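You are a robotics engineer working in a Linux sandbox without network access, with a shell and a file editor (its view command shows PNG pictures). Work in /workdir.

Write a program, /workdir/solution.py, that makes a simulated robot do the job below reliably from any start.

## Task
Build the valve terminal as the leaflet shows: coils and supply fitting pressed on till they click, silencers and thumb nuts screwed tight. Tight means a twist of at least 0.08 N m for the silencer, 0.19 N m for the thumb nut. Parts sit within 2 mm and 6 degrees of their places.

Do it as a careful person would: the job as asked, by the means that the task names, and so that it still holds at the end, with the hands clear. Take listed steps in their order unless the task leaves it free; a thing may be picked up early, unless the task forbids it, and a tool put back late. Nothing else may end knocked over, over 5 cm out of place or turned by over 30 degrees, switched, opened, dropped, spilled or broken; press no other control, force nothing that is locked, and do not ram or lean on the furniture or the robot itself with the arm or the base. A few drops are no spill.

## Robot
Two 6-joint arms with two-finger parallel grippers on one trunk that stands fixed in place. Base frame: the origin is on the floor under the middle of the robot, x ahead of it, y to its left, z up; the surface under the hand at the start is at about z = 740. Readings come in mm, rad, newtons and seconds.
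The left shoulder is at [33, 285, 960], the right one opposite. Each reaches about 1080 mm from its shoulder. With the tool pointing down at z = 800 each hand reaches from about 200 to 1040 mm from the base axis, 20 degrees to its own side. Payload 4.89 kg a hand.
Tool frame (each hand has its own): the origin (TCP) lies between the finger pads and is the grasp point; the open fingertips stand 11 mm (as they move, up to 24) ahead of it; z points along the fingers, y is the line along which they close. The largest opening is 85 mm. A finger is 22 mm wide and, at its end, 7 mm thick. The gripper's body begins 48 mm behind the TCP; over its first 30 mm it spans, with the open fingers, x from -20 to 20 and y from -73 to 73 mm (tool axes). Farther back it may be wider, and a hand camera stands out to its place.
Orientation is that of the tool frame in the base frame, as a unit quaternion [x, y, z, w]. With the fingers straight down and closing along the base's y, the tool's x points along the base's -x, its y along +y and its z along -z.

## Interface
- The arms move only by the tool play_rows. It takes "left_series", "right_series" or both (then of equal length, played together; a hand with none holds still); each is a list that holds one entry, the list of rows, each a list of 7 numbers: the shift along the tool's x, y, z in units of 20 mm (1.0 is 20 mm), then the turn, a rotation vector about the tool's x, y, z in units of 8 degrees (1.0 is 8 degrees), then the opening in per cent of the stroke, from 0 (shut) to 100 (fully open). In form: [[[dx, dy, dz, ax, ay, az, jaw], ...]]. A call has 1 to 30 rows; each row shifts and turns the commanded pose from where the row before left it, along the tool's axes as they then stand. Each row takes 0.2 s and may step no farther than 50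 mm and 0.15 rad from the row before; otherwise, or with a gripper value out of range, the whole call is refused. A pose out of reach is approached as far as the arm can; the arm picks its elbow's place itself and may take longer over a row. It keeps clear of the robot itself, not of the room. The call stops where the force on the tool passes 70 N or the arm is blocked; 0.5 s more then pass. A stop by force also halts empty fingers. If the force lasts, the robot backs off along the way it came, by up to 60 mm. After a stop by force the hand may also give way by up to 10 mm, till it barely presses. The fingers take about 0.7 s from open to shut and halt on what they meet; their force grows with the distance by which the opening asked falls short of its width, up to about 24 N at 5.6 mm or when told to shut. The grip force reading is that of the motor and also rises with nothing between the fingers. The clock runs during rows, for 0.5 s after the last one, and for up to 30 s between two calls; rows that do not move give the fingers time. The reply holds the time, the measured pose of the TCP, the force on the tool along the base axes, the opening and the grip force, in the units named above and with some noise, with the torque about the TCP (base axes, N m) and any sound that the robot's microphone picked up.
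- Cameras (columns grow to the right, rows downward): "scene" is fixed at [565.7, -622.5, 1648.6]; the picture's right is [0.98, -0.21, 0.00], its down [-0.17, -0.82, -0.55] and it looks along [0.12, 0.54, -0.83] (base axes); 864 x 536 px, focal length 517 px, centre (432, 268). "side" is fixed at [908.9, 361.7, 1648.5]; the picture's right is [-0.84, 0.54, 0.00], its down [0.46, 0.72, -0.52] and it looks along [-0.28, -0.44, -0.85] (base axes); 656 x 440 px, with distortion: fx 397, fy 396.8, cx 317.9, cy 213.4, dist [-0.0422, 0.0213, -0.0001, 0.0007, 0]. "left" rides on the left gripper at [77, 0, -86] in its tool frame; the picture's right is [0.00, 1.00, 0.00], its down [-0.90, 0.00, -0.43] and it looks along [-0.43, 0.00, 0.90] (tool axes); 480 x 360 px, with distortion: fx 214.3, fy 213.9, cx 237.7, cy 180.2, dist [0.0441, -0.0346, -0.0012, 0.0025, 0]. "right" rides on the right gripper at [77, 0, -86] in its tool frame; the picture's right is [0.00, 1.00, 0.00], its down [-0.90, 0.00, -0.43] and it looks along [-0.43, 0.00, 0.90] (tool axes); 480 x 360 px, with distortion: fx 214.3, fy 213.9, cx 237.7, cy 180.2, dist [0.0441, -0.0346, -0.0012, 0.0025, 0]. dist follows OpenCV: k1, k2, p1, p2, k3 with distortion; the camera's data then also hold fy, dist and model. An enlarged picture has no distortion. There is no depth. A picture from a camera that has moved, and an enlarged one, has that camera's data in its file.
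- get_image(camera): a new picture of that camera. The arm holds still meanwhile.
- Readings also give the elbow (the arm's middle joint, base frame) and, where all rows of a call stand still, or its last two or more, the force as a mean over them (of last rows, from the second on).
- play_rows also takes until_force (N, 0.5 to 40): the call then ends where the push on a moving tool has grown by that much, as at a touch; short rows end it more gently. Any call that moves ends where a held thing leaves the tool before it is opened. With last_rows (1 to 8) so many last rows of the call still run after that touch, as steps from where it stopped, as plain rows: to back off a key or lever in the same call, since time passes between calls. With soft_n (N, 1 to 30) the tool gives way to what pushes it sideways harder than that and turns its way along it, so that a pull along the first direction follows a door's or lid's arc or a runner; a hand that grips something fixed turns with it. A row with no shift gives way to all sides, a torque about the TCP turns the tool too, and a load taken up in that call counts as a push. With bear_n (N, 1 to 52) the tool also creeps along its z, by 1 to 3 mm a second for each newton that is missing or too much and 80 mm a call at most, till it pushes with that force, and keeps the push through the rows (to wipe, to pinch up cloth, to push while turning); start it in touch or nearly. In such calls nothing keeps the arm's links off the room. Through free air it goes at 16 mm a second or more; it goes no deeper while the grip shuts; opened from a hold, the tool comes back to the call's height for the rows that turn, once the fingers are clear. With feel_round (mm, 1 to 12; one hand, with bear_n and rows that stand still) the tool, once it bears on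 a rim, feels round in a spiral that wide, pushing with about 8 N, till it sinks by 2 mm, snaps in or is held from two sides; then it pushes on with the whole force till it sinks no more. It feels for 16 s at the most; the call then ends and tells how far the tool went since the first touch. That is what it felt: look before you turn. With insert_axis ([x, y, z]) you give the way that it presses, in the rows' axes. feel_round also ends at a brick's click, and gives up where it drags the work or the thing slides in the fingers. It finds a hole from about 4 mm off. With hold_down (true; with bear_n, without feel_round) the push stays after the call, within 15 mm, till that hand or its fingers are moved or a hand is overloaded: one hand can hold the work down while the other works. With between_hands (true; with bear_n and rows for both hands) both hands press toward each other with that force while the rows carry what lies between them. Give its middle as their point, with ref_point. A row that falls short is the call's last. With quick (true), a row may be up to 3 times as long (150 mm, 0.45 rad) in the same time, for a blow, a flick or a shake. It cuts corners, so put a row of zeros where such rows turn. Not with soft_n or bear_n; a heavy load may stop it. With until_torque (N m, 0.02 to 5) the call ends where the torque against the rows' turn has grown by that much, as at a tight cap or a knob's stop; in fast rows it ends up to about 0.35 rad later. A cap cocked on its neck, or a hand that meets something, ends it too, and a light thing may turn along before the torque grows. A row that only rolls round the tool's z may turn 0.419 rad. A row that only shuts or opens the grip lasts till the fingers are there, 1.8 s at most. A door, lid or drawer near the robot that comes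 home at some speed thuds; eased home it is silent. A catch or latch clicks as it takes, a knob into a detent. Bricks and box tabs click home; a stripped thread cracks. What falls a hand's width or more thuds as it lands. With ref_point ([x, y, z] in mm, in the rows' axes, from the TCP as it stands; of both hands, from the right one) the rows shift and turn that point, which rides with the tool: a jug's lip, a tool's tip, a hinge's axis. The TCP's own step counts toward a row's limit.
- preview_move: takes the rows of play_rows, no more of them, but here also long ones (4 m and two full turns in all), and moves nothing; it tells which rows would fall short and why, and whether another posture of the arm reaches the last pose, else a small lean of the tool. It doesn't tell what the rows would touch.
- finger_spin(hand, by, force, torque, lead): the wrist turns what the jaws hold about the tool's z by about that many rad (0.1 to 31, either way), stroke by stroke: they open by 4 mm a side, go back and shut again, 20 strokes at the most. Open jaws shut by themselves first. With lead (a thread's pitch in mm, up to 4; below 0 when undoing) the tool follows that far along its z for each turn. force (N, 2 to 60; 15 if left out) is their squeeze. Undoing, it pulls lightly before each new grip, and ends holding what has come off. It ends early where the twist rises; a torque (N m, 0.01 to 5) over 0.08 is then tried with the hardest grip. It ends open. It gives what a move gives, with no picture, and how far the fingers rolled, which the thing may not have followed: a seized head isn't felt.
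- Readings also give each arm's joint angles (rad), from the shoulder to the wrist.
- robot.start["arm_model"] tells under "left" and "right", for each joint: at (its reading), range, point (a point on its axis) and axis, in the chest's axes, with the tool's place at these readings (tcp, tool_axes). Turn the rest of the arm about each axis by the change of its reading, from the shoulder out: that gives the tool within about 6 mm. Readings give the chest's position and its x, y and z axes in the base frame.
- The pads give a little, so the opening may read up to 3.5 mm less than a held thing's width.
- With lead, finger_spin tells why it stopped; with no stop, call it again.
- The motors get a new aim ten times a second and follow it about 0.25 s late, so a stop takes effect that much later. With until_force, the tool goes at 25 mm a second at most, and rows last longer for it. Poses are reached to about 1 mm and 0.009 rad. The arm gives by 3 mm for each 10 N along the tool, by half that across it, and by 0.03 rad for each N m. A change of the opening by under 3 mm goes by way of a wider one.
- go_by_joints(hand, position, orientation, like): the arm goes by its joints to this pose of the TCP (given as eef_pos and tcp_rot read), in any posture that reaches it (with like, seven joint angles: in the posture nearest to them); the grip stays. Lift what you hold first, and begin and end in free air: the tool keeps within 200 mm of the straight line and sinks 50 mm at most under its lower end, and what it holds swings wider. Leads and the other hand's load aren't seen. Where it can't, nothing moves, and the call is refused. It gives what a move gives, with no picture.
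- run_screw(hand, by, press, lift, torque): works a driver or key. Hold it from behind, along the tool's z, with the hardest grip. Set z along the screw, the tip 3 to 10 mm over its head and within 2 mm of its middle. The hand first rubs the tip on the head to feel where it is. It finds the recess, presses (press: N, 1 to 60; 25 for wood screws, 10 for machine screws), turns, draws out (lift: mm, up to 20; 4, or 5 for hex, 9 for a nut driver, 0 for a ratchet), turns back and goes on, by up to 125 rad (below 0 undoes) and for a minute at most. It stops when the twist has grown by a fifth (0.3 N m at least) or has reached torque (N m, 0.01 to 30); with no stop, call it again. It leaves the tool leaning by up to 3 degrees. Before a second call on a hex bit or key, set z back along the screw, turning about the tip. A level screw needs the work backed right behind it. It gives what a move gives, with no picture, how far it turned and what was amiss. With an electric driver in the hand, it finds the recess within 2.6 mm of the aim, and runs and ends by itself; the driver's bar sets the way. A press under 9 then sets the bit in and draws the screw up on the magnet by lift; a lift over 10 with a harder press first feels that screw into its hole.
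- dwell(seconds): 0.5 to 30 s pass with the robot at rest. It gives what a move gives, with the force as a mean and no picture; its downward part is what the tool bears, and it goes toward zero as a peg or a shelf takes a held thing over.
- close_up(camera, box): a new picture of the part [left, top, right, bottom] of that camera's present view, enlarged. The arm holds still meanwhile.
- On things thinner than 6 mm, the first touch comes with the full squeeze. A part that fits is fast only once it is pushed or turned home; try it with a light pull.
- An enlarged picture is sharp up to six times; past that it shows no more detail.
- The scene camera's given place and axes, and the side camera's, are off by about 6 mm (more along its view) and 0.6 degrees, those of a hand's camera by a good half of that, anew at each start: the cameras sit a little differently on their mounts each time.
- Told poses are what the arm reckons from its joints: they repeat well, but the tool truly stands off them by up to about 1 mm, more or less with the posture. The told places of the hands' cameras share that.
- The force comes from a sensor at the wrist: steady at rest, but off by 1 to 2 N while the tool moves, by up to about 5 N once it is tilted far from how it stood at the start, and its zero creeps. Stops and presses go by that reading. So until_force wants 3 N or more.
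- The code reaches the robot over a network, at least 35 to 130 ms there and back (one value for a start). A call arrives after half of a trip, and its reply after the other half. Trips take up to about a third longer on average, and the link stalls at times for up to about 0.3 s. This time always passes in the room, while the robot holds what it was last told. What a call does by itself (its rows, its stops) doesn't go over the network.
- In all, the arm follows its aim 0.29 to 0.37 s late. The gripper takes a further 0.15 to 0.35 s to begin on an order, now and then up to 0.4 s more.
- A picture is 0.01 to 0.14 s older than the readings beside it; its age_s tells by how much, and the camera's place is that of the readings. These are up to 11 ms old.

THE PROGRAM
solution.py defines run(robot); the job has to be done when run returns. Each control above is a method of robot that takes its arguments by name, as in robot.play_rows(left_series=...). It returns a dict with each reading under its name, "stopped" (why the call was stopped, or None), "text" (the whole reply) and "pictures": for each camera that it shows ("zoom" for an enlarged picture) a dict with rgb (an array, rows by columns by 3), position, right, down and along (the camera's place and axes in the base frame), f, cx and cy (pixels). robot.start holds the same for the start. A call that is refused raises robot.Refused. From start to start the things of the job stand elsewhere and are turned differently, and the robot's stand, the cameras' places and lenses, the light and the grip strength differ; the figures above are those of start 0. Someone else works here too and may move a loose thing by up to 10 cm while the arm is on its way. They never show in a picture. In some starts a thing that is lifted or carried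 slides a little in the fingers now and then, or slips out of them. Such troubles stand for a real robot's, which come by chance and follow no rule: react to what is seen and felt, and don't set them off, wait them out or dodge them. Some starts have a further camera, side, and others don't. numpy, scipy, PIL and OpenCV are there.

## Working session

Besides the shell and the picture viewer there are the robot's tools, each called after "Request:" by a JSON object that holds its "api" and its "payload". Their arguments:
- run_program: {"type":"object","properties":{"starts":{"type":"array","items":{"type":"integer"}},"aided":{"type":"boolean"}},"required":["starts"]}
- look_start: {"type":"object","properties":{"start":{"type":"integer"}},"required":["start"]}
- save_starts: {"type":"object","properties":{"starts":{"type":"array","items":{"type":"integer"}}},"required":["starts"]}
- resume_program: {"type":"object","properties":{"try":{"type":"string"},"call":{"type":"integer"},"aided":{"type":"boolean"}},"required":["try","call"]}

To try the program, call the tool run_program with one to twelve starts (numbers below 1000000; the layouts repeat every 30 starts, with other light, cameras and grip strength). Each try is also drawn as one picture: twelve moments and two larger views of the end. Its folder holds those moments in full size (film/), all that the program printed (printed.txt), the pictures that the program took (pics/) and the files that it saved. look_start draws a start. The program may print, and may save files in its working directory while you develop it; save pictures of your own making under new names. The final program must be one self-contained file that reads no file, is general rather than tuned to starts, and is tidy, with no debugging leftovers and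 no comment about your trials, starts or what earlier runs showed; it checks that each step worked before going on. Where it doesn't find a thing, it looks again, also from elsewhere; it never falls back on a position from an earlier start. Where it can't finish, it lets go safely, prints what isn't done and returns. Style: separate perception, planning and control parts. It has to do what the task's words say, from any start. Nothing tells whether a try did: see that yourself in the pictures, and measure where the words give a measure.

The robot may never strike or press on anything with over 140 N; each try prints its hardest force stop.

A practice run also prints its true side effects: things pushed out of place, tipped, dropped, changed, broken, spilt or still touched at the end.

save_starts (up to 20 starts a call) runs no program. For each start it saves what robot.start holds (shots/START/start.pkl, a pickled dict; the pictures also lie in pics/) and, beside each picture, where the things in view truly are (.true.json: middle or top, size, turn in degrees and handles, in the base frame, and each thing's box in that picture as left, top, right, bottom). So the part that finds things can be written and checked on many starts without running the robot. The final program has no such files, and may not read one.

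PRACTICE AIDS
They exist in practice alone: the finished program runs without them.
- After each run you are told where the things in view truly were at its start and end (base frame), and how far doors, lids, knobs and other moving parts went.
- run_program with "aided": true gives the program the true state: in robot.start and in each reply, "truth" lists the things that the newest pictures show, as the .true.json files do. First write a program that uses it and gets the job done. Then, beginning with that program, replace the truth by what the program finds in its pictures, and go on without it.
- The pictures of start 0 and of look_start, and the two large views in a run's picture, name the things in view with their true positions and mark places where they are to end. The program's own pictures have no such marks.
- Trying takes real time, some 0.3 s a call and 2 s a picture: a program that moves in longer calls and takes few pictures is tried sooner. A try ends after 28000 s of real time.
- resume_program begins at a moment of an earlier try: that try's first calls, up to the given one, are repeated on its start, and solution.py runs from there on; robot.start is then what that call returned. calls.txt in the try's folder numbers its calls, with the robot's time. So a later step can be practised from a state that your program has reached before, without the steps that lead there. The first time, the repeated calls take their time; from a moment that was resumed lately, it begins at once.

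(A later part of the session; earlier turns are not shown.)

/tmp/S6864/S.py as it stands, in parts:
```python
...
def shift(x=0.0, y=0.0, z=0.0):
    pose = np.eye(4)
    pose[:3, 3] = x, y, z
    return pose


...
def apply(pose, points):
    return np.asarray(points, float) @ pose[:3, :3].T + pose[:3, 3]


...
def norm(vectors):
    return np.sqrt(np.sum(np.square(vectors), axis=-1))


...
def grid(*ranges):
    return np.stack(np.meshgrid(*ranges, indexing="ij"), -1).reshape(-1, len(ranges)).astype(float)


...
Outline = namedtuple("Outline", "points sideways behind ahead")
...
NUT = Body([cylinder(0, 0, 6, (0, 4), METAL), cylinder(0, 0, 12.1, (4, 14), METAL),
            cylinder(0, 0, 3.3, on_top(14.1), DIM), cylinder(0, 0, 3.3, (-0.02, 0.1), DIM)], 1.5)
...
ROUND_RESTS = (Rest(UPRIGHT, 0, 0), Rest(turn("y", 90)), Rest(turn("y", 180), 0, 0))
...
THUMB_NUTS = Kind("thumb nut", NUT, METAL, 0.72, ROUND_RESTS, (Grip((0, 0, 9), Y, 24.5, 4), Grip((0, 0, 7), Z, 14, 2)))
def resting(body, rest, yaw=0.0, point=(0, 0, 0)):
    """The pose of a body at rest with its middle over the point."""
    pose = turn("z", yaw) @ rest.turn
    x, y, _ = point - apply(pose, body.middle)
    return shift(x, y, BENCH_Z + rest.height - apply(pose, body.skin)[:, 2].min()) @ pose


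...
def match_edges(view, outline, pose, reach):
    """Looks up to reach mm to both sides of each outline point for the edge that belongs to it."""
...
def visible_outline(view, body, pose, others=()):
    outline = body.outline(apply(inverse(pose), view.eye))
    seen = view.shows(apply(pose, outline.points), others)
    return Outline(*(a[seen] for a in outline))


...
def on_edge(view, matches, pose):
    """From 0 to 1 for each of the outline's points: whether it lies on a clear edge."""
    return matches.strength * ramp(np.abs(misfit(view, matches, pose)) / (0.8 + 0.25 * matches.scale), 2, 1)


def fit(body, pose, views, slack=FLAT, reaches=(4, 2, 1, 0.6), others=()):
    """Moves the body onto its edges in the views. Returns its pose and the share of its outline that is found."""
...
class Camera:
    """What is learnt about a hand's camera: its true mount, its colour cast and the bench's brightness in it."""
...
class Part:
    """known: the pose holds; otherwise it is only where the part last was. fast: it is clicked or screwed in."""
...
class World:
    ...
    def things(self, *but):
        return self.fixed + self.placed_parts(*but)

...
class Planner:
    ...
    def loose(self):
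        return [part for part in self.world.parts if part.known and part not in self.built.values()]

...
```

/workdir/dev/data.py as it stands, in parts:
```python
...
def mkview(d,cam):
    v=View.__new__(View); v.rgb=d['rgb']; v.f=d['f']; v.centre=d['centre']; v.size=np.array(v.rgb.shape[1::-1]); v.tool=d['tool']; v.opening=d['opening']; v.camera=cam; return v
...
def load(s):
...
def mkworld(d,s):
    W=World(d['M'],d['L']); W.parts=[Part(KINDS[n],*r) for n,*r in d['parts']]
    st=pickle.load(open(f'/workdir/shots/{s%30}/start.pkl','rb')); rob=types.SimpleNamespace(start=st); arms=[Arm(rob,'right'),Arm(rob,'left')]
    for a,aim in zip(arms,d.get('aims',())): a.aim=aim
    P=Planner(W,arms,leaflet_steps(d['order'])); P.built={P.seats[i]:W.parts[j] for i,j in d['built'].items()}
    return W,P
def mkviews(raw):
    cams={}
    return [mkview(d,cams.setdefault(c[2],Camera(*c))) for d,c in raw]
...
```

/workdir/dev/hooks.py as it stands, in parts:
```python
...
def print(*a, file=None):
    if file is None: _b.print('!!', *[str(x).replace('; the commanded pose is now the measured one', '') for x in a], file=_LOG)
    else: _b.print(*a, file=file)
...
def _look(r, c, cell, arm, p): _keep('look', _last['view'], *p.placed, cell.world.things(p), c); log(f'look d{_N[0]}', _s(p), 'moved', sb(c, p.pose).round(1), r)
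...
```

View /workdir/v/a.png

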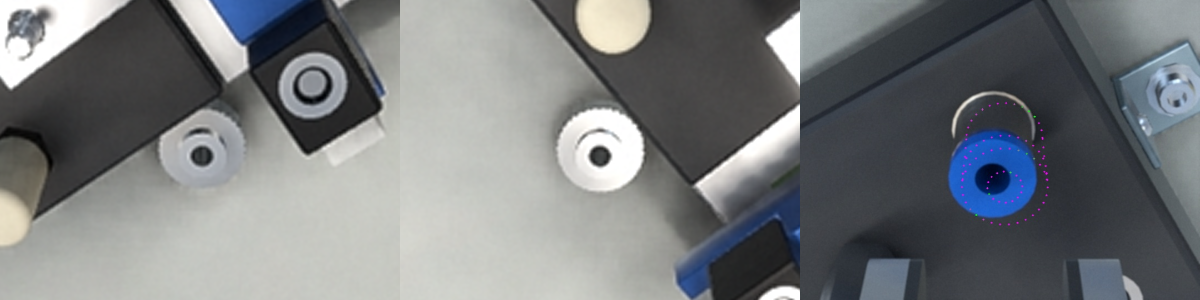

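```bash
cd /workdir/dev; export OMP_NUM_THREADS=1 OPENBLAS_NUM_THREADS=1; cat > g6.py <<'E'
from data import *
def inner(pose,views,others):
    out=[]
    for lo,hi in ((0,4),(5,7)):
        h=[np.zeros(1)]
        for v in views:
            o=visible_outline(v,NUT,pose,others); r=norm(o.points[:,:2]); k=(r>lo)&(r<hi)
            if k.sum()>2: h.append(on_edge(v,match_edges(v,Outline(*(a[k] for a in o)),pose,.6),pose))
        out.append(np.concatenate(h).mean())
    return np.round(out,2)
def both(tag,p,views,others):
    t=tag
    for r in (ROUND_RESTS[0],ROUND_RESTS[2]):
        q=resting(NUT,r,0,p.middle); q,s=max((fit(NUT,shift(*d,0)@q,views,(30,30,1.5,.001,.001,1),(4,2,1,.6),others) for d in grid((-1.5,1.5),(-1.5,1.5))),key=lambda r:r[1]); t+=f' | {s:.2f} z{apply(q,NUT.middle)[2]:.0f} {inner(q,views,others)}'
    print(t)
for f in ['014_start23/d115','014_start23/d116','014_start23/d119']:
    raw,_,st=pickle.load(open(f'/workdir/runs/{f}_views.pkl','rb')); W,P=mkworld(st,23); p=[p for p in P.loose() if p.kind is THUMB_NUTS][0]
    V=mkviews(raw); both('FLIP',p,V,W.things(p))
    if f.endswith('5'): both('FLIP1',p,V[:1],W.things(p)); both('FLIP2',p,V[1:],W.things(p))
for f in sorted(glob.glob('/workdir/runs/014*/d*_look.pkl')):
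    d,cam,name,pose,prior,st=pickle.load(open(f,'rb'))
    if name[0]=='thumb nut' and pose[2,3]<745: both(f[18:-9],Part(THUMB_NUTS,pose),[mkview(d,Camera(*cam))],[])
E
timeout 300 python g6.py
```

```text
FLIP | 0.91 z744 [0.94 0.  ] | 0.90 z747 [0.97 0.68]
FLIP1 | 0.97 z747 [0.94 0.  ] | 0.95 z747 [0.94 0.61]
FLIP2 | 0.80 z747 [0.85 0.  ] | 0.85 z747 [0.94 0.74]
FLIP | 0.82 z746 [0.96 0.  ] | 0.80 z747 [0.96 0.59]
FLIP | 0.84 z746 [0.96 0.  ] | 0.81 z747 [0.96 0.57]
start1/d091 | 0.86 z748 [0.92 0.  ] | 0.57 z747 [0.92 0.07]
start1/d096 | 0.86 z748 [0.93 0.  ] | 0.49 z746 [0.93 0.06]
start10/d121 | 0.90 z747 [0.94 0.  ] | 0.59 z747 [0.12 0.08]
start10/d126 | 0.85 z748 [0.93 0.  ] | 0.54 z746 [0.93 0.06]
start14/d038 | 0.85 z748 [0.94 0.  ] | 0.54 z746 [0.94 0.02]
start14/d090 | 0.90 z747 [0.94 0.  ] | 0.65 z746 [0.94 0.1 ]
start14/d091 | 0.88 z748 [0.93 0.  ] | 0.54 z746 [0.93 0.02]
start14/d093 | 0.90 z748 [0.93 0.  ] | 0.54 z747 [0.93 0.03]
start14/d095 | 0.87 z748 [0.93 0.  ] | 0.51 z747 [0.55 0.05]
start14/d100 | 0.78 z747 [0.93 0.  ] | 0.50 z746 [0.93 0.03]
start19/d083 | 0.76 z748 [0.93 0.  ] | 0.58 z746 [0.93 0.11]
start19/d085 | 0.70 z747 [0.91 0.  ] | 0.58 z746 [0.8 0.1]
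start19/d090 | 0.77 z747 [0.92 0.  ] | 0.55 z747 [0.92 0.1 ]
start2/d086 | 0.74 z748 [0.92 0.  ] | 0.46 z747 [0.33 0.03]
start2/d091 | 0.43 z747 [0.15 0.  ] | 0.20 z747 [0.07 0.29]
start23/d107 | 0.80 z748 [0.93 0.  ] | 0.49 z747 [0.92 0.03]
start23/d109 | 0.76 z747 [0.92 0.  ] | 0.50 z746 [0.92 0.04]
start23/d114 | 0.76 z747 [0.93 0.  ] | 0.50 z747 [0.93 0.02]
start26/d088 | 0.92 z747 [0.93 0.  ] | 0.58 z747 [0.94 0.09]
start26/d093 | 0.88 z748 [0.93 0.  ] | 0.50 z746 [0.79 0.04]
start7/d043 | 0.70 z747 [0.93 0.  ] | 0.53 z747 [0.93 0.05]
start7/d092 | 0.86 z747 [0.89 0.  ] | 0.63 z746 [0.9  0.05]
start7/d097 | 0.71 z747 [0.93 0.  ] | 0.54 z746 [0.89 0.08]
```

```bash
cd /workdir; wc -l dev/src/*.py; cat dev/src/1_geometry.py dev/src/2a_body.py dev/src/2b_models.py
```

```text
   112 dev/src/1_geometry.py
   154 dev/src/2a_body.py
   169 dev/src/2b_models.py
   193 dev/src/3a_fit.py
    66 dev/src/3b_calib.py
   388 dev/src/3c_find.py
    61 dev/src/4a_reach.py
   265 dev/src/4b_plan.py
   124 dev/src/5_control.py
   582 dev/src/6_job.py
  2114 total
"""Builds the valve terminal with two arms and their hand cameras.

The file has six parts:
  GEOMETRY    poses as 4 x 4 matrices, in mm
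  SHAPES      the parts, the bench and the gripper as boxes and cylinders
  PERCEPTION  finds those shapes in pictures by their edges and colours
  PLANNING    reach, clearance, grasps, regrasps and viewpoints
  CONTROL     moves of one arm, guarded by force
  JOB         the steps of the leaflet, each with its check
"""
import copy
import itertools
import re
from collections import Counter, namedtuple
from dataclasses import dataclass, field
from functools import cached_property, lru_cache, partial

import cv2
import numpy as np
from scipy.optimize import least_squares
from scipy.spatial.transform import Rotation

# ======================================================================
# GEOMETRY
# ======================================================================

UP = np.array([0.0, 0.0, 1.0])


def shift(x=0.0, y=0.0, z=0.0):
    pose = np.eye(4)
    pose[:3, 3] = x, y, z
    return pose


def turn(axis, degrees):
    i, j = {"x": (1, 2), "y": (2, 0), "z": (0, 1)}[axis]
    c, s = np.cos(np.radians(degrees)), np.sin(np.radians(degrees))
    pose = np.eye(4)
    pose[i, i], pose[i, j], pose[j, i], pose[j, j] = c, -s, s, c
    return pose


def make_pose(position, axes):
    pose = np.eye(4)
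    pose[:3, :3], pose[:3, 3] = axes, position
    return pose


def inverse(pose):
    return make_pose(-pose[:3, :3].T @ pose[:3, 3], pose[:3, :3].T)


def apply(pose, points):
    return np.asarray(points, float) @ pose[:3, :3].T + pose[:3, 3]


def moved(pose, step):
    """The pose shifted by step[:3] and turned about its own origin by the rotation vector step[3:]."""
    step = np.asarray(step, float)
    return make_pose(pose[:3, 3] + step[:3], cv2.Rodrigues(step[3:].copy())[0] @ pose[:3, :3])


def step_between(start, end):
    """The step for which moved(start, step) is end."""
    rotation = Rotation.from_matrix(end[:3, :3] @ start[:3, :3].T)
    return np.concatenate([end[:3, 3] - start[:3, 3], rotation.as_rotvec()])


def norm(vectors):
    return np.sqrt(np.sum(np.square(vectors), axis=-1))


def unit(vectors):
    return vectors / np.maximum(norm(vectors), 1e-12)[..., None]


def angle_between(a, b):
    return np.degrees(np.arccos(np.clip(unit(a) @ unit(b), -1, 1)))


def heading(vector):
    return np.degrees(np.arctan2(vector[1], vector[0]))


def tilt(pose):
    return angle_between(pose[:3, 2], UP)


def raised(pose, height):
    return shift(0, 0, height) @ pose


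def swing(a, b, pivot=(0, 0, 0)):
    """The shortest turn about the pivot that takes direction a to direction b."""
    rotation = np.radians(angle_between(a, b)) * unit(np.cross(a, b))
    return moved(shift(*pivot), [0, 0, 0, *rotation]) @ inverse(shift(*pivot))


def wrapped(degrees):
    return (degrees + 180) % 360 - 180


def grid(*ranges):
    return np.stack(np.meshgrid(*ranges, indexing="ij"), -1).reshape(-1, len(ranges)).astype(float)


def pointing_down(yaw=0.0, pitch=0.0):
    """A tool that points down, with its camera facing along yaw, and is tipped that way by pitch."""
    return turn("z", yaw) @ turn("y", 180 - pitch)


# ======================================================================
# SHAPES
# ======================================================================

# A SHADED solid may look just like the bench. A VAGUE one hides things and takes up room,
# but its edges aren't looked for.
METAL, WHITE, BLACK, DIM, GREEN, BLUE, RED, GOLD, CREAM, SHADED, BACKGROUND, VAGUE = range(12)

Solid = namedtuple("Solid", "low high round paint")
Outline = namedtuple("Outline", "points sideways behind ahead")
Placed = namedtuple("Placed", "body pose")


def box(x, y, z, paint):
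    """A box from a range along each axis; a single number r stands for (-r, r)."""
    low, high = zip(*[r if isinstance(r, tuple) else (-r, r) for r in (x, y, z)])
    return Solid(low, high, False, paint)


def cylinder(x, y, radius, z, paint):
    return Solid((x - radius, y - radius, z[0]), (x + radius, y + radius, z[1]), True, paint)


def on_top(z, layer=1):
    """The z range of a flat mark on a face at that height."""
    return z - 0.2, z + 0.01 * layer


def bevelled(solid, bevel):
    """Three boxes whose joint outline is that of the box with bevelled edges."""
    insets = bevel * (1 - np.eye(3))
    return [Solid(solid.low + inset, solid.high - inset, False, solid.paint) for inset in insets]


def spaced(start, end, spacing):
    count = max(1, round(abs(end - start) / spacing))
    return start + (end - start) * (np.arange(count) + 0.5) / count


class Body:
    """A rigid thing made of boxes and of cylinders along its z. Its edges are looked for at points spacing mm
    apart, but at no more than per_edge points each."""

    def __init__(self, solids, spacing=2.0, per_edge=60):
        self.solids, self.spacing, self.per_edge = solids, spacing, per_edge
        self.low = np.array([s.low for s in solids], float)
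        self.high = np.array([s.high for s in solids], float)
        self.round = np.array([s.round for s in solids])
        self.paint = np.array([s.paint for s in solids])
        self.middles, self.halves = (self.low + self.high) / 2, (self.high - self.low) / 2
        self.corners = grid(*zip(self.low.min(0), self.high.max(0)))
        self.middle = self.corners.mean(0)
        self.radius = norm(self.corners[0] - self.middle)

    @cached_property
    def edges(self):
        """Points on all edges and rims, with the direction of the edge at each."""
        points, directions = [], []
        for low, high, middle, half, is_round in zip(self.low, self.high, self.middles, self.halves, self.round):
            levels = [high[2]] if half[2] < 0.15 else [low[2], high[2]]
            if is_round:
                angles = spaced(0, 2 * np.pi, min(self.spacing / half[0], 0.4))
                for z in levels:
                    points.append(np.c_[middle[:2] + half[0] * np.c_[np.cos(angles), np.sin(angles)], z + 0 * angles])
                    directions.append(np.c_[-np.sin(angles), np.cos(angles), 0 * angles])
                continue
            for axis in np.flatnonzero(half > 0.6):
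                ranges = [(low[0], high[0]), (low[1], high[1]), levels]
                ranges[axis] = spaced(low[axis], high[axis], max(self.spacing, 2 * half[axis] / self.per_edge))
                points.append(grid(*ranges))
                directions.append(np.tile(np.eye(3)[axis], (len(points[-1]), 1)))
        return np.concatenate(points), np.concatenate(directions)

    @cached_property
    def skin(self):
        """Points all over the surface, for clearance checks."""
        points = []
        for low, high, middle, half, is_round in zip(self.low, self.high, self.middles, self.halves, self.round):
            if half[2] < 0.15:
                continue
            ranges = [np.linspace(a, b, 2 + int((b - a) / max(4, self.spacing))) for a, b in zip(low, high)]
            if is_round:
                angle, z = grid(spaced(0, 2 * np.pi, min(max(3, self.spacing) / half[0], 0.8)), ranges[2]).T
                points.append(np.c_[middle[:2] + half[0] * np.c_[np.cos(angle), np.sin(angle)], z])
            else:
                block = grid(*ranges)
                points.append(block[(np.abs(block - middle) > half - 1e-6).any(1)])
        points = np.concatenate(points)
        return points[np.unique(np.round(points / 0.7), axis=0, return_index=True)[1]]

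    def distance(self, points):
        """How far each point lies outside the body; below zero inside."""
        offset = np.abs(points[:, None] - self.middles)
        beyond = offset - self.halves
        beyond[:, self.round, 0] = norm(offset[:, self.round, :2]) - self.halves[self.round, 0]
        beyond[:, self.round, 1] = -np.inf
        return (norm(np.maximum(beyond, 0)) + np.minimum(beyond.max(2), 0)).min(1)

    def cast(self, eye, rays, shrink=0.0):
        """For each ray from the eye: the distance to the first solid, its paint and the face that is hit."""
        slopes = 1 / np.where(np.abs(rays) < 1e-9, 1e-9, rays)
        centre = (self.middles - eye).T[:, None] * slopes.T[:, :, None]
        span = (self.halves - shrink).T[:, None] * np.abs(slopes).T[:, :, None]
        if self.round.any():
            axes, flat = self.middles[self.round, :2] - eye[:2], rays[:, :2]
            length = np.maximum(np.sum(flat ** 2, 1), 1e-12)[:, None]
            nearest = flat @ axes.T / length
            square = nearest ** 2 - (np.sum(axes ** 2, 1) - (self.halves[self.round, 0] - shrink) ** 2) / length
            centre[0][:, self.round], span[0][:, self.round] = nearest, np.sign(square) * np.sqrt(np.abs(square))
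        entries = centre - span
        depth = entries.max(0)
        depth[(depth > (centre + span).min(0)) | (depth < 0)] = np.inf
        rows, first = np.arange(len(rays)), depth.argmin(1)
        depth = depth[rows, first]
        return depth, np.where(np.isfinite(depth), self.paint[first], BACKGROUND), entries[:, rows, first].argmax(0)

    def flanks(self, eye):
        """Points on the lines along which the cylinders turn away from the eye."""
        points = [np.empty((0, 3))]
        for middle, half in zip(self.middles[self.round], self.halves[self.round]):
            toward = eye[:2] - middle[:2]
            if half[2] > 0.6 and norm(toward) > 1.5 * half[0]:
                angles = np.arctan2(toward[1], toward[0]) + np.arccos(half[0] / norm(toward)) * np.array([-1, 1])
                steep = max(0.2, norm(toward) / norm(eye - middle))
                heights = middle[2] + spaced(-half[2], half[2], min(self.spacing, 2) / steep)
                angle, z = grid(angles, heights).T
                points.append(np.c_[middle[:2] + half[0] * np.c_[np.cos(angle), np.sin(angle)], z])
        return np.concatenate(points)

    def outline(self, eye):
        """The edge points that show from the eye, with the paint on either side of them."""
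        flanks = self.flanks(eye)
        points = np.concatenate([self.edges[0], flanks])
        directions = np.concatenate([self.edges[1], np.tile(UP, (len(flanks), 1))])
        seen = self.cast(eye, unit(points - eye), 0.04)[0] > norm(points - eye) - 0.3
        points = points[seen]
        sideways = unit(np.cross(points - eye, directions[seen]))
        beside = np.concatenate([points - 0.12 * sideways, points + 0.12 * sideways])
        depth, paint, face = (a.reshape(2, -1) for a in self.cast(eye, unit(beside - eye)))
        stepped = (face[0] != face[1]) | (np.abs(np.diff(np.minimum(depth, 1e6), axis=0)[0]) > 4)
        shows = (paint[0] != paint[1]) | (stepped & ~np.isin(paint[0], (BLACK, DIM, CREAM, SHADED, BACKGROUND)))
        shows &= (paint != VAGUE).all(0)
        return Outline(points[shows], sideways[shows], paint[0, shows], paint[1, shows])


def joined(things):
    """Things that stand square to the first of them, as one body."""
    first, solids = things[0], []
    for body, pose in things:
        offset = apply(inverse(first.pose), pose[:3, 3])
        solids += [solid._replace(low=solid.low + offset, high=solid.high + offset) for solid in body.solids]
    return Placed(Body(solids, first.body.spacing), first.pose)


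# The manifold's frame: the origin lies on its bright face, amid the four stations; x points to the rear,
# y toward station 1. Each part's frame: the origin lies in its underside, on its bore or between its holes.

BENCH_Z = 740.0
MANIFOLD_HEIGHT = 24.0
STATIONS = (57, 19, -19, -57)
SUPPLY_PORT = (-16, 137)
EXHAUST_PORTS = ((28, 137), (28, -137))
STUDS = ((-2, 100), (-2, -100))
BLOCK_TOP, POST_TOP, STUD_TOP, PIN_TOP = 6.0, 34.8, 53.2, 10.0
VALVE_X, STEM_X, STEM_FOOT, STEM_TOP = -0.7, 41.5, 14.0, 41.0


def ring(x, y, outer, inner, z):
    return [cylinder(x, y, outer, on_top(z), METAL), cylinder(x, y, inner, on_top(z, 2), BLACK)]


def pin(x, y, radius, z, paint):
    shoulder = z[1] - 0.45 * radius
    return [cylinder(x, y, radius, (z[0], shoulder), paint), cylinder(x, y, 0.67 * radius, (shoulder, z[1]), paint)]


def manifold_body():
    solids = [box((-33.9, 45.6), 82, (-24, 0), METAL), *ring(*SUPPLY_PORT, 7.55, 5, 6.2)]
    for ends, port, stud in zip(((82, 157), (-157, -82)), EXHAUST_PORTS, STUDS):
        solids += [*bevelled(box((-34, 45.8), ends, (-24, 5.8), BLACK), 1), *ring(*port, 7.55, 5, 6.2),
                   cylinder(*stud, 7, (5.8, POST_TOP), VAGUE), *pin(*stud, 2.95, (POST_TOP, STUD_TOP), METAL)]
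    for y in STATIONS:
        solids += [cylinder(x, y, 2.6, on_top(0), BLACK) for x in (-10, 0, 10)]
        solids += [cylinder(x, y, 1.9, (0, 9.5), DIM) for x in (-21, 21)]
        solids.append(box((-44, -33.9), (y - 13, y + 13), (-19, -6), VAGUE))
    return Body(solids, 3)


def valve_body(paint):
    return Body([box(29, 9.85, (0, 30), paint), box((29, 64.9), 9.85, (0, 13.85), paint),
                 *bevelled(box((-34, -28), 9.4, (0, 28.5), BLACK), 0.7),
                 *pin(STEM_X, 0, 3.92, (13.85, STEM_TOP), METAL),
                 cylinder(19, 0, 3, on_top(30.35), WHITE), box((-25.5, -14.5), 8, on_top(30.3), WHITE)])


MANIFOLD = manifold_body()
PLATE = Body([box(29, 10, (0, 4.95), GREEN), *(cylinder(x, 0, 4.55, on_top(5), DIM) for x in (-10, 0, 10)),
              *(cylinder(x, 0, 2.28, on_top(4.95), DIM) for x in (-21, 21))], 1.5)
COIL = Body([*bevelled(box((-10, 13.8), 9.9, (0, 28), BLACK), 1), *bevelled(box((13, 21.8), 7, (7, 22.8), METAL), 0.4),
             *ring(0, 0, 7.04, 4.2, 28.5)], 1.5)
BAR = Body([box(7.9, 111.9, (0, 5.95), METAL), *(cylinder(0, y, 3.8, on_top(5.95), DIM) for y in (-100, 100))],
           1.5, per_edge=18)
NUT = Body([cylinder(0, 0, 6, (0, 4), METAL), cylinder(0, 0, 12.1, (4, 14), METAL),
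            cylinder(0, 0, 3.3, on_top(14.1), DIM), cylinder(0, 0, 3.3, (-0.02, 0.1), DIM)], 1.5)
SILENCER = Body([cylinder(0, 0, 4.6, (0, 7.8), BLACK), cylinder(0, 0, 8.2, (7.8, 13), BLACK),
                 cylinder(0, 0, 8, (13, 41), SHADED), cylinder(0, 0, 7.6, (41, 42.1), CREAM),
                 cylinder(0, 0, 6, (42.1, 42.9), CREAM)], 1.5)
FITTING = Body([cylinder(0, 0, 4.4, (0, 7), METAL), cylinder(0, 0, 6.95, (7, 21.1), METAL),
                cylinder(0, 0, 7.1, (21.1, 26), BLUE), cylinder(0, 0, 2.9, on_top(26), DIM)], 1.5)

# A rest is a way of lying on the bench: a turn, a height above the bench, and after how many degrees about
# the vertical it looks the same (0 for a round thing). A kind's first rest is the way up that it is built in.
# In a slanted rest the part is propped up; without the prop it falls into its first rest.
# A grip closes along an axis in the part's frame; the fingertips reach bite mm below its middle.
# A part counts as found where the share "sure" of its outline shows.
Rest = namedtuple("Rest", "turn height period", defaults=(0.0, 360))
Grip = namedtuple("Grip", "middle axis width bite")
Kind = namedtuple("Kind", "name body paint sure rests grips")

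X, Y, Z = np.eye(3)
RACK_HEIGHT = 11.0
UPRIGHT = np.eye(4)
ROUND_RESTS = (Rest(UPRIGHT, 0, 0), Rest(turn("y", 90)), Rest(turn("y", 180), 0, 0))
BOX_RESTS = tuple(Rest(turn("x", roll)) for roll in (0, 90, -90))
FLAT_RESTS = (Rest(UPRIGHT, 0, 180), Rest(UPRIGHT, RACK_HEIGHT, 180))

SUPPLY_FITTING = Kind("supply fitting", FITTING, BLUE, 0.58, ROUND_RESTS,
                      (Grip((0, 0, 18), Y, 14, 6), Grip((0, 0, 13), Z, 26, 5)))
SILENCERS = Kind("silencer", SILENCER, CREAM, 0.52, ROUND_RESTS,
                 (Grip((0, 0, 30), Y, 16, 7), Grip((0, 0, 17), Y, 16, 6), Grip((0, 0, 21.5), Z, 43, 5)))
SEAL_PLATES = Kind("seal plate", PLATE, GREEN, 0.65,
                   (*FLAT_RESTS, Rest(turn("y", 19)), Rest(turn("x", 42)), Rest(turn("x", 90))),
                   (Grip((0, 0, 2.5), X, 58, 1.7), *(Grip((x, 0, 2.5), Y, 20, 1.7) for x in (0, -12, 12)),
                    Grip((0, 5, 2.5), Z, 5, 3)))
VALVES = {paint: Kind(f"{name} valve", valve_body(paint), paint, 0.6, BOX_RESTS,
                      (*(Grip((x, 0, 24), Y, 20, 6) for x in (4, -10, 16)), Grip((5.7, 0, 27), X, 79, 5),
                       *(Grip((x, 0, 15), Z, 30, 5) for x in (4, -12))))
          for name, paint in (("blue", BLUE), ("red", RED), ("gold", GOLD))}
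COILS = Kind("coil", COIL, BLACK, 0.62, (*BOX_RESTS, *(Rest(turn("y", pitch)) for pitch in (-90, 90, 180))),
             (Grip((1, 0, 21), Y, 20, 6), Grip((6, 0, 18), X, 32, 5), Grip((2, 0, 14), Z, 28, 5),
              *(Grip((6, -1.5 * side, 16), unit(X + 0.6 * side * Y), 35, 6) for side in (-1, 1))))
CLAMP_BAR = Kind("clamp bar", BAR, METAL, 0.65,
                 (*FLAT_RESTS, Rest(turn("x", 3.7)), Rest(turn("y", 54)), Rest(turn("y", 90), 0, 180)),
                 (*(Grip((0, y, 3), X, 16, 2.2) for y in (0, -20, 20, -40, 40)),
                  *(Grip((-4, y, 3), Z, 6, 3) for y in (0, -30, 30))))
THUMB_NUTS = Kind("thumb nut", NUT, METAL, 0.72, ROUND_RESTS, (Grip((0, 0, 9), Y, 24.5, 4), Grip((0, 0, 7), Z, 14, 2)))


def resting(body, rest, yaw=0.0, point=(0, 0, 0)):
    """The pose of a body at rest with its middle over the point."""
    pose = turn("z", yaw) @ rest.turn
    x, y, _ = point - apply(pose, body.middle)
    return shift(x, y, BENCH_Z + rest.height - apply(pose, body.skin)[:, 2].min()) @ pose


def variants(kind, pose):
    """The poses in which the part looks just the same."""
    period = kind.rests[0].period
    if period == 0 and 20 < tilt(pose) < 160:
        return [pose @ turn("z", heading(-pose[2, :3]))]
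    return [pose @ turn("z", spin) for spin in range(0, 360, period or 15)]


# What else belongs to the workbench, in the manifold's frame but with z = 0 on the bench.
WORK_AREA = Body([box((-225, 330), 470, (-10, 110), VAGUE)])
RACKS = Body([box((-143, -108), (180, 370), (0, RACK_HEIGHT), METAL),
              box((-154, -124), (-346, -190), (0, RACK_HEIGHT), METAL),
              *(box((-153, -113), (y - 12, y + 12), (0, RACK_HEIGHT), METAL) for y in (-70, 70)),
              box((-3, 15), 174, (0, 10), METAL)])
MARKINGS = Body([box((-235, 500), y, (-1, 0), VAGUE) for y in ((-369, -358), (-382, -379), (423, 437))] +
                [box((x - 1, x + 1), (-552, -380), (-1, 0), VAGUE) for x in (-184, 146)] +
                [box((-260, -228), 600, (-1, 0), VAGUE)])
NEXT_STATION = Body([*(cylinder(x, y, 22, (0, 28), VAGUE) for x in (21, 101) for y in (-426, -506)),
                     *(cylinder(x, y, 11, (0, 25), VAGUE) for x in (-139, -59) for y in (-426, -506)),
                     box((-200, 120), (-900, -580), (0, 110), VAGUE)])

# The leaflet's frame: the origin lies amid its lower edge, x runs up the sheet. Two of its panels show
# the valves of stations 1 to 4 in full colour.
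LEAFLET_LEAN = turn("y", -60)
LEAFLET = Body([box((0, 305), 213.5, (-2, 0), WHITE),
                *(box((30, 58), y, on_top(0), BLACK) for y in ((-191, -165), (-106.5, -80)))], 8)
LEAFLET_FOOT = Body([box((0, 195), 213.5, (-1, 0), VAGUE)])
LEAFLET_VALVES = (((138, 149), (135, 140), (132, 131), (129, 122)),
                  ((47.5, -115.3), (47.5, -128.7), (47.5, -142), (47.5, -155.5)))
NEXT_LEAFLET = shift(200, -675) @ LEAFLET_LEAN


def tip_reach(opening):
    """How far the fingertips stand ahead of the TCP; they swing on links 57.5 mm long."""
    return np.sqrt(57.5 ** 2 - (opening / 2 - 5.7) ** 2) - 32.8


def both_sides(x, y, z):
    return [box(x, y, z, BLACK), box(x, (-y[1], -y[0]), z, BLACK)]


@lru_cache(maxsize=64)
def pads(opening):
    """The two pads with their rounded corners."""
    half, tip = opening / 2, tip_reach(opening)
    return Body([solid for a in np.radians([0, 22, 45, 68, 90]) for solid in
                 both_sides(6 + 5 * np.cos(a), (half, half + 6.6), (tip - 37.5, tip - 5 + 5 * np.sin(a)))], 1)


@lru_cache(maxsize=256)
def fingers(opening):
    """Pads, fingers, links and palm in the tool's frame."""
    half, tip = opening / 2, tip_reach(opening)
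    return Body([*both_sides(11, (half, half + 7.5), (tip - 37.5, tip)),
                 *both_sides(8, (half + 7, half + 15), (tip - 42, tip - 6)),
                 *both_sides(18, (half, half + 23), (tip - 58, tip - 38)),
                 *both_sides(15, (half + 22, half + 35), (tip - 58, tip - 43)),
                 *both_sides(20, (half * 0.6, half * 0.7 + 44), (tip - 75, tip - 58)),
                 box(20, 72, (-95, -48), BLACK)])


FULL_OPENING = 85.0

# The rest of the hand: the palm, the camera on its bracket, the socket opposite and the wrist.
HAND = Body([box(20, 72, (-95, -48), VAGUE), box((20, 98), 26, (-124, -82), VAGUE),
             box((-55, -20), 16, (-124, -86), VAGUE), cylinder(0, 0, 45, (-240, -80), VAGUE)], 12)
```

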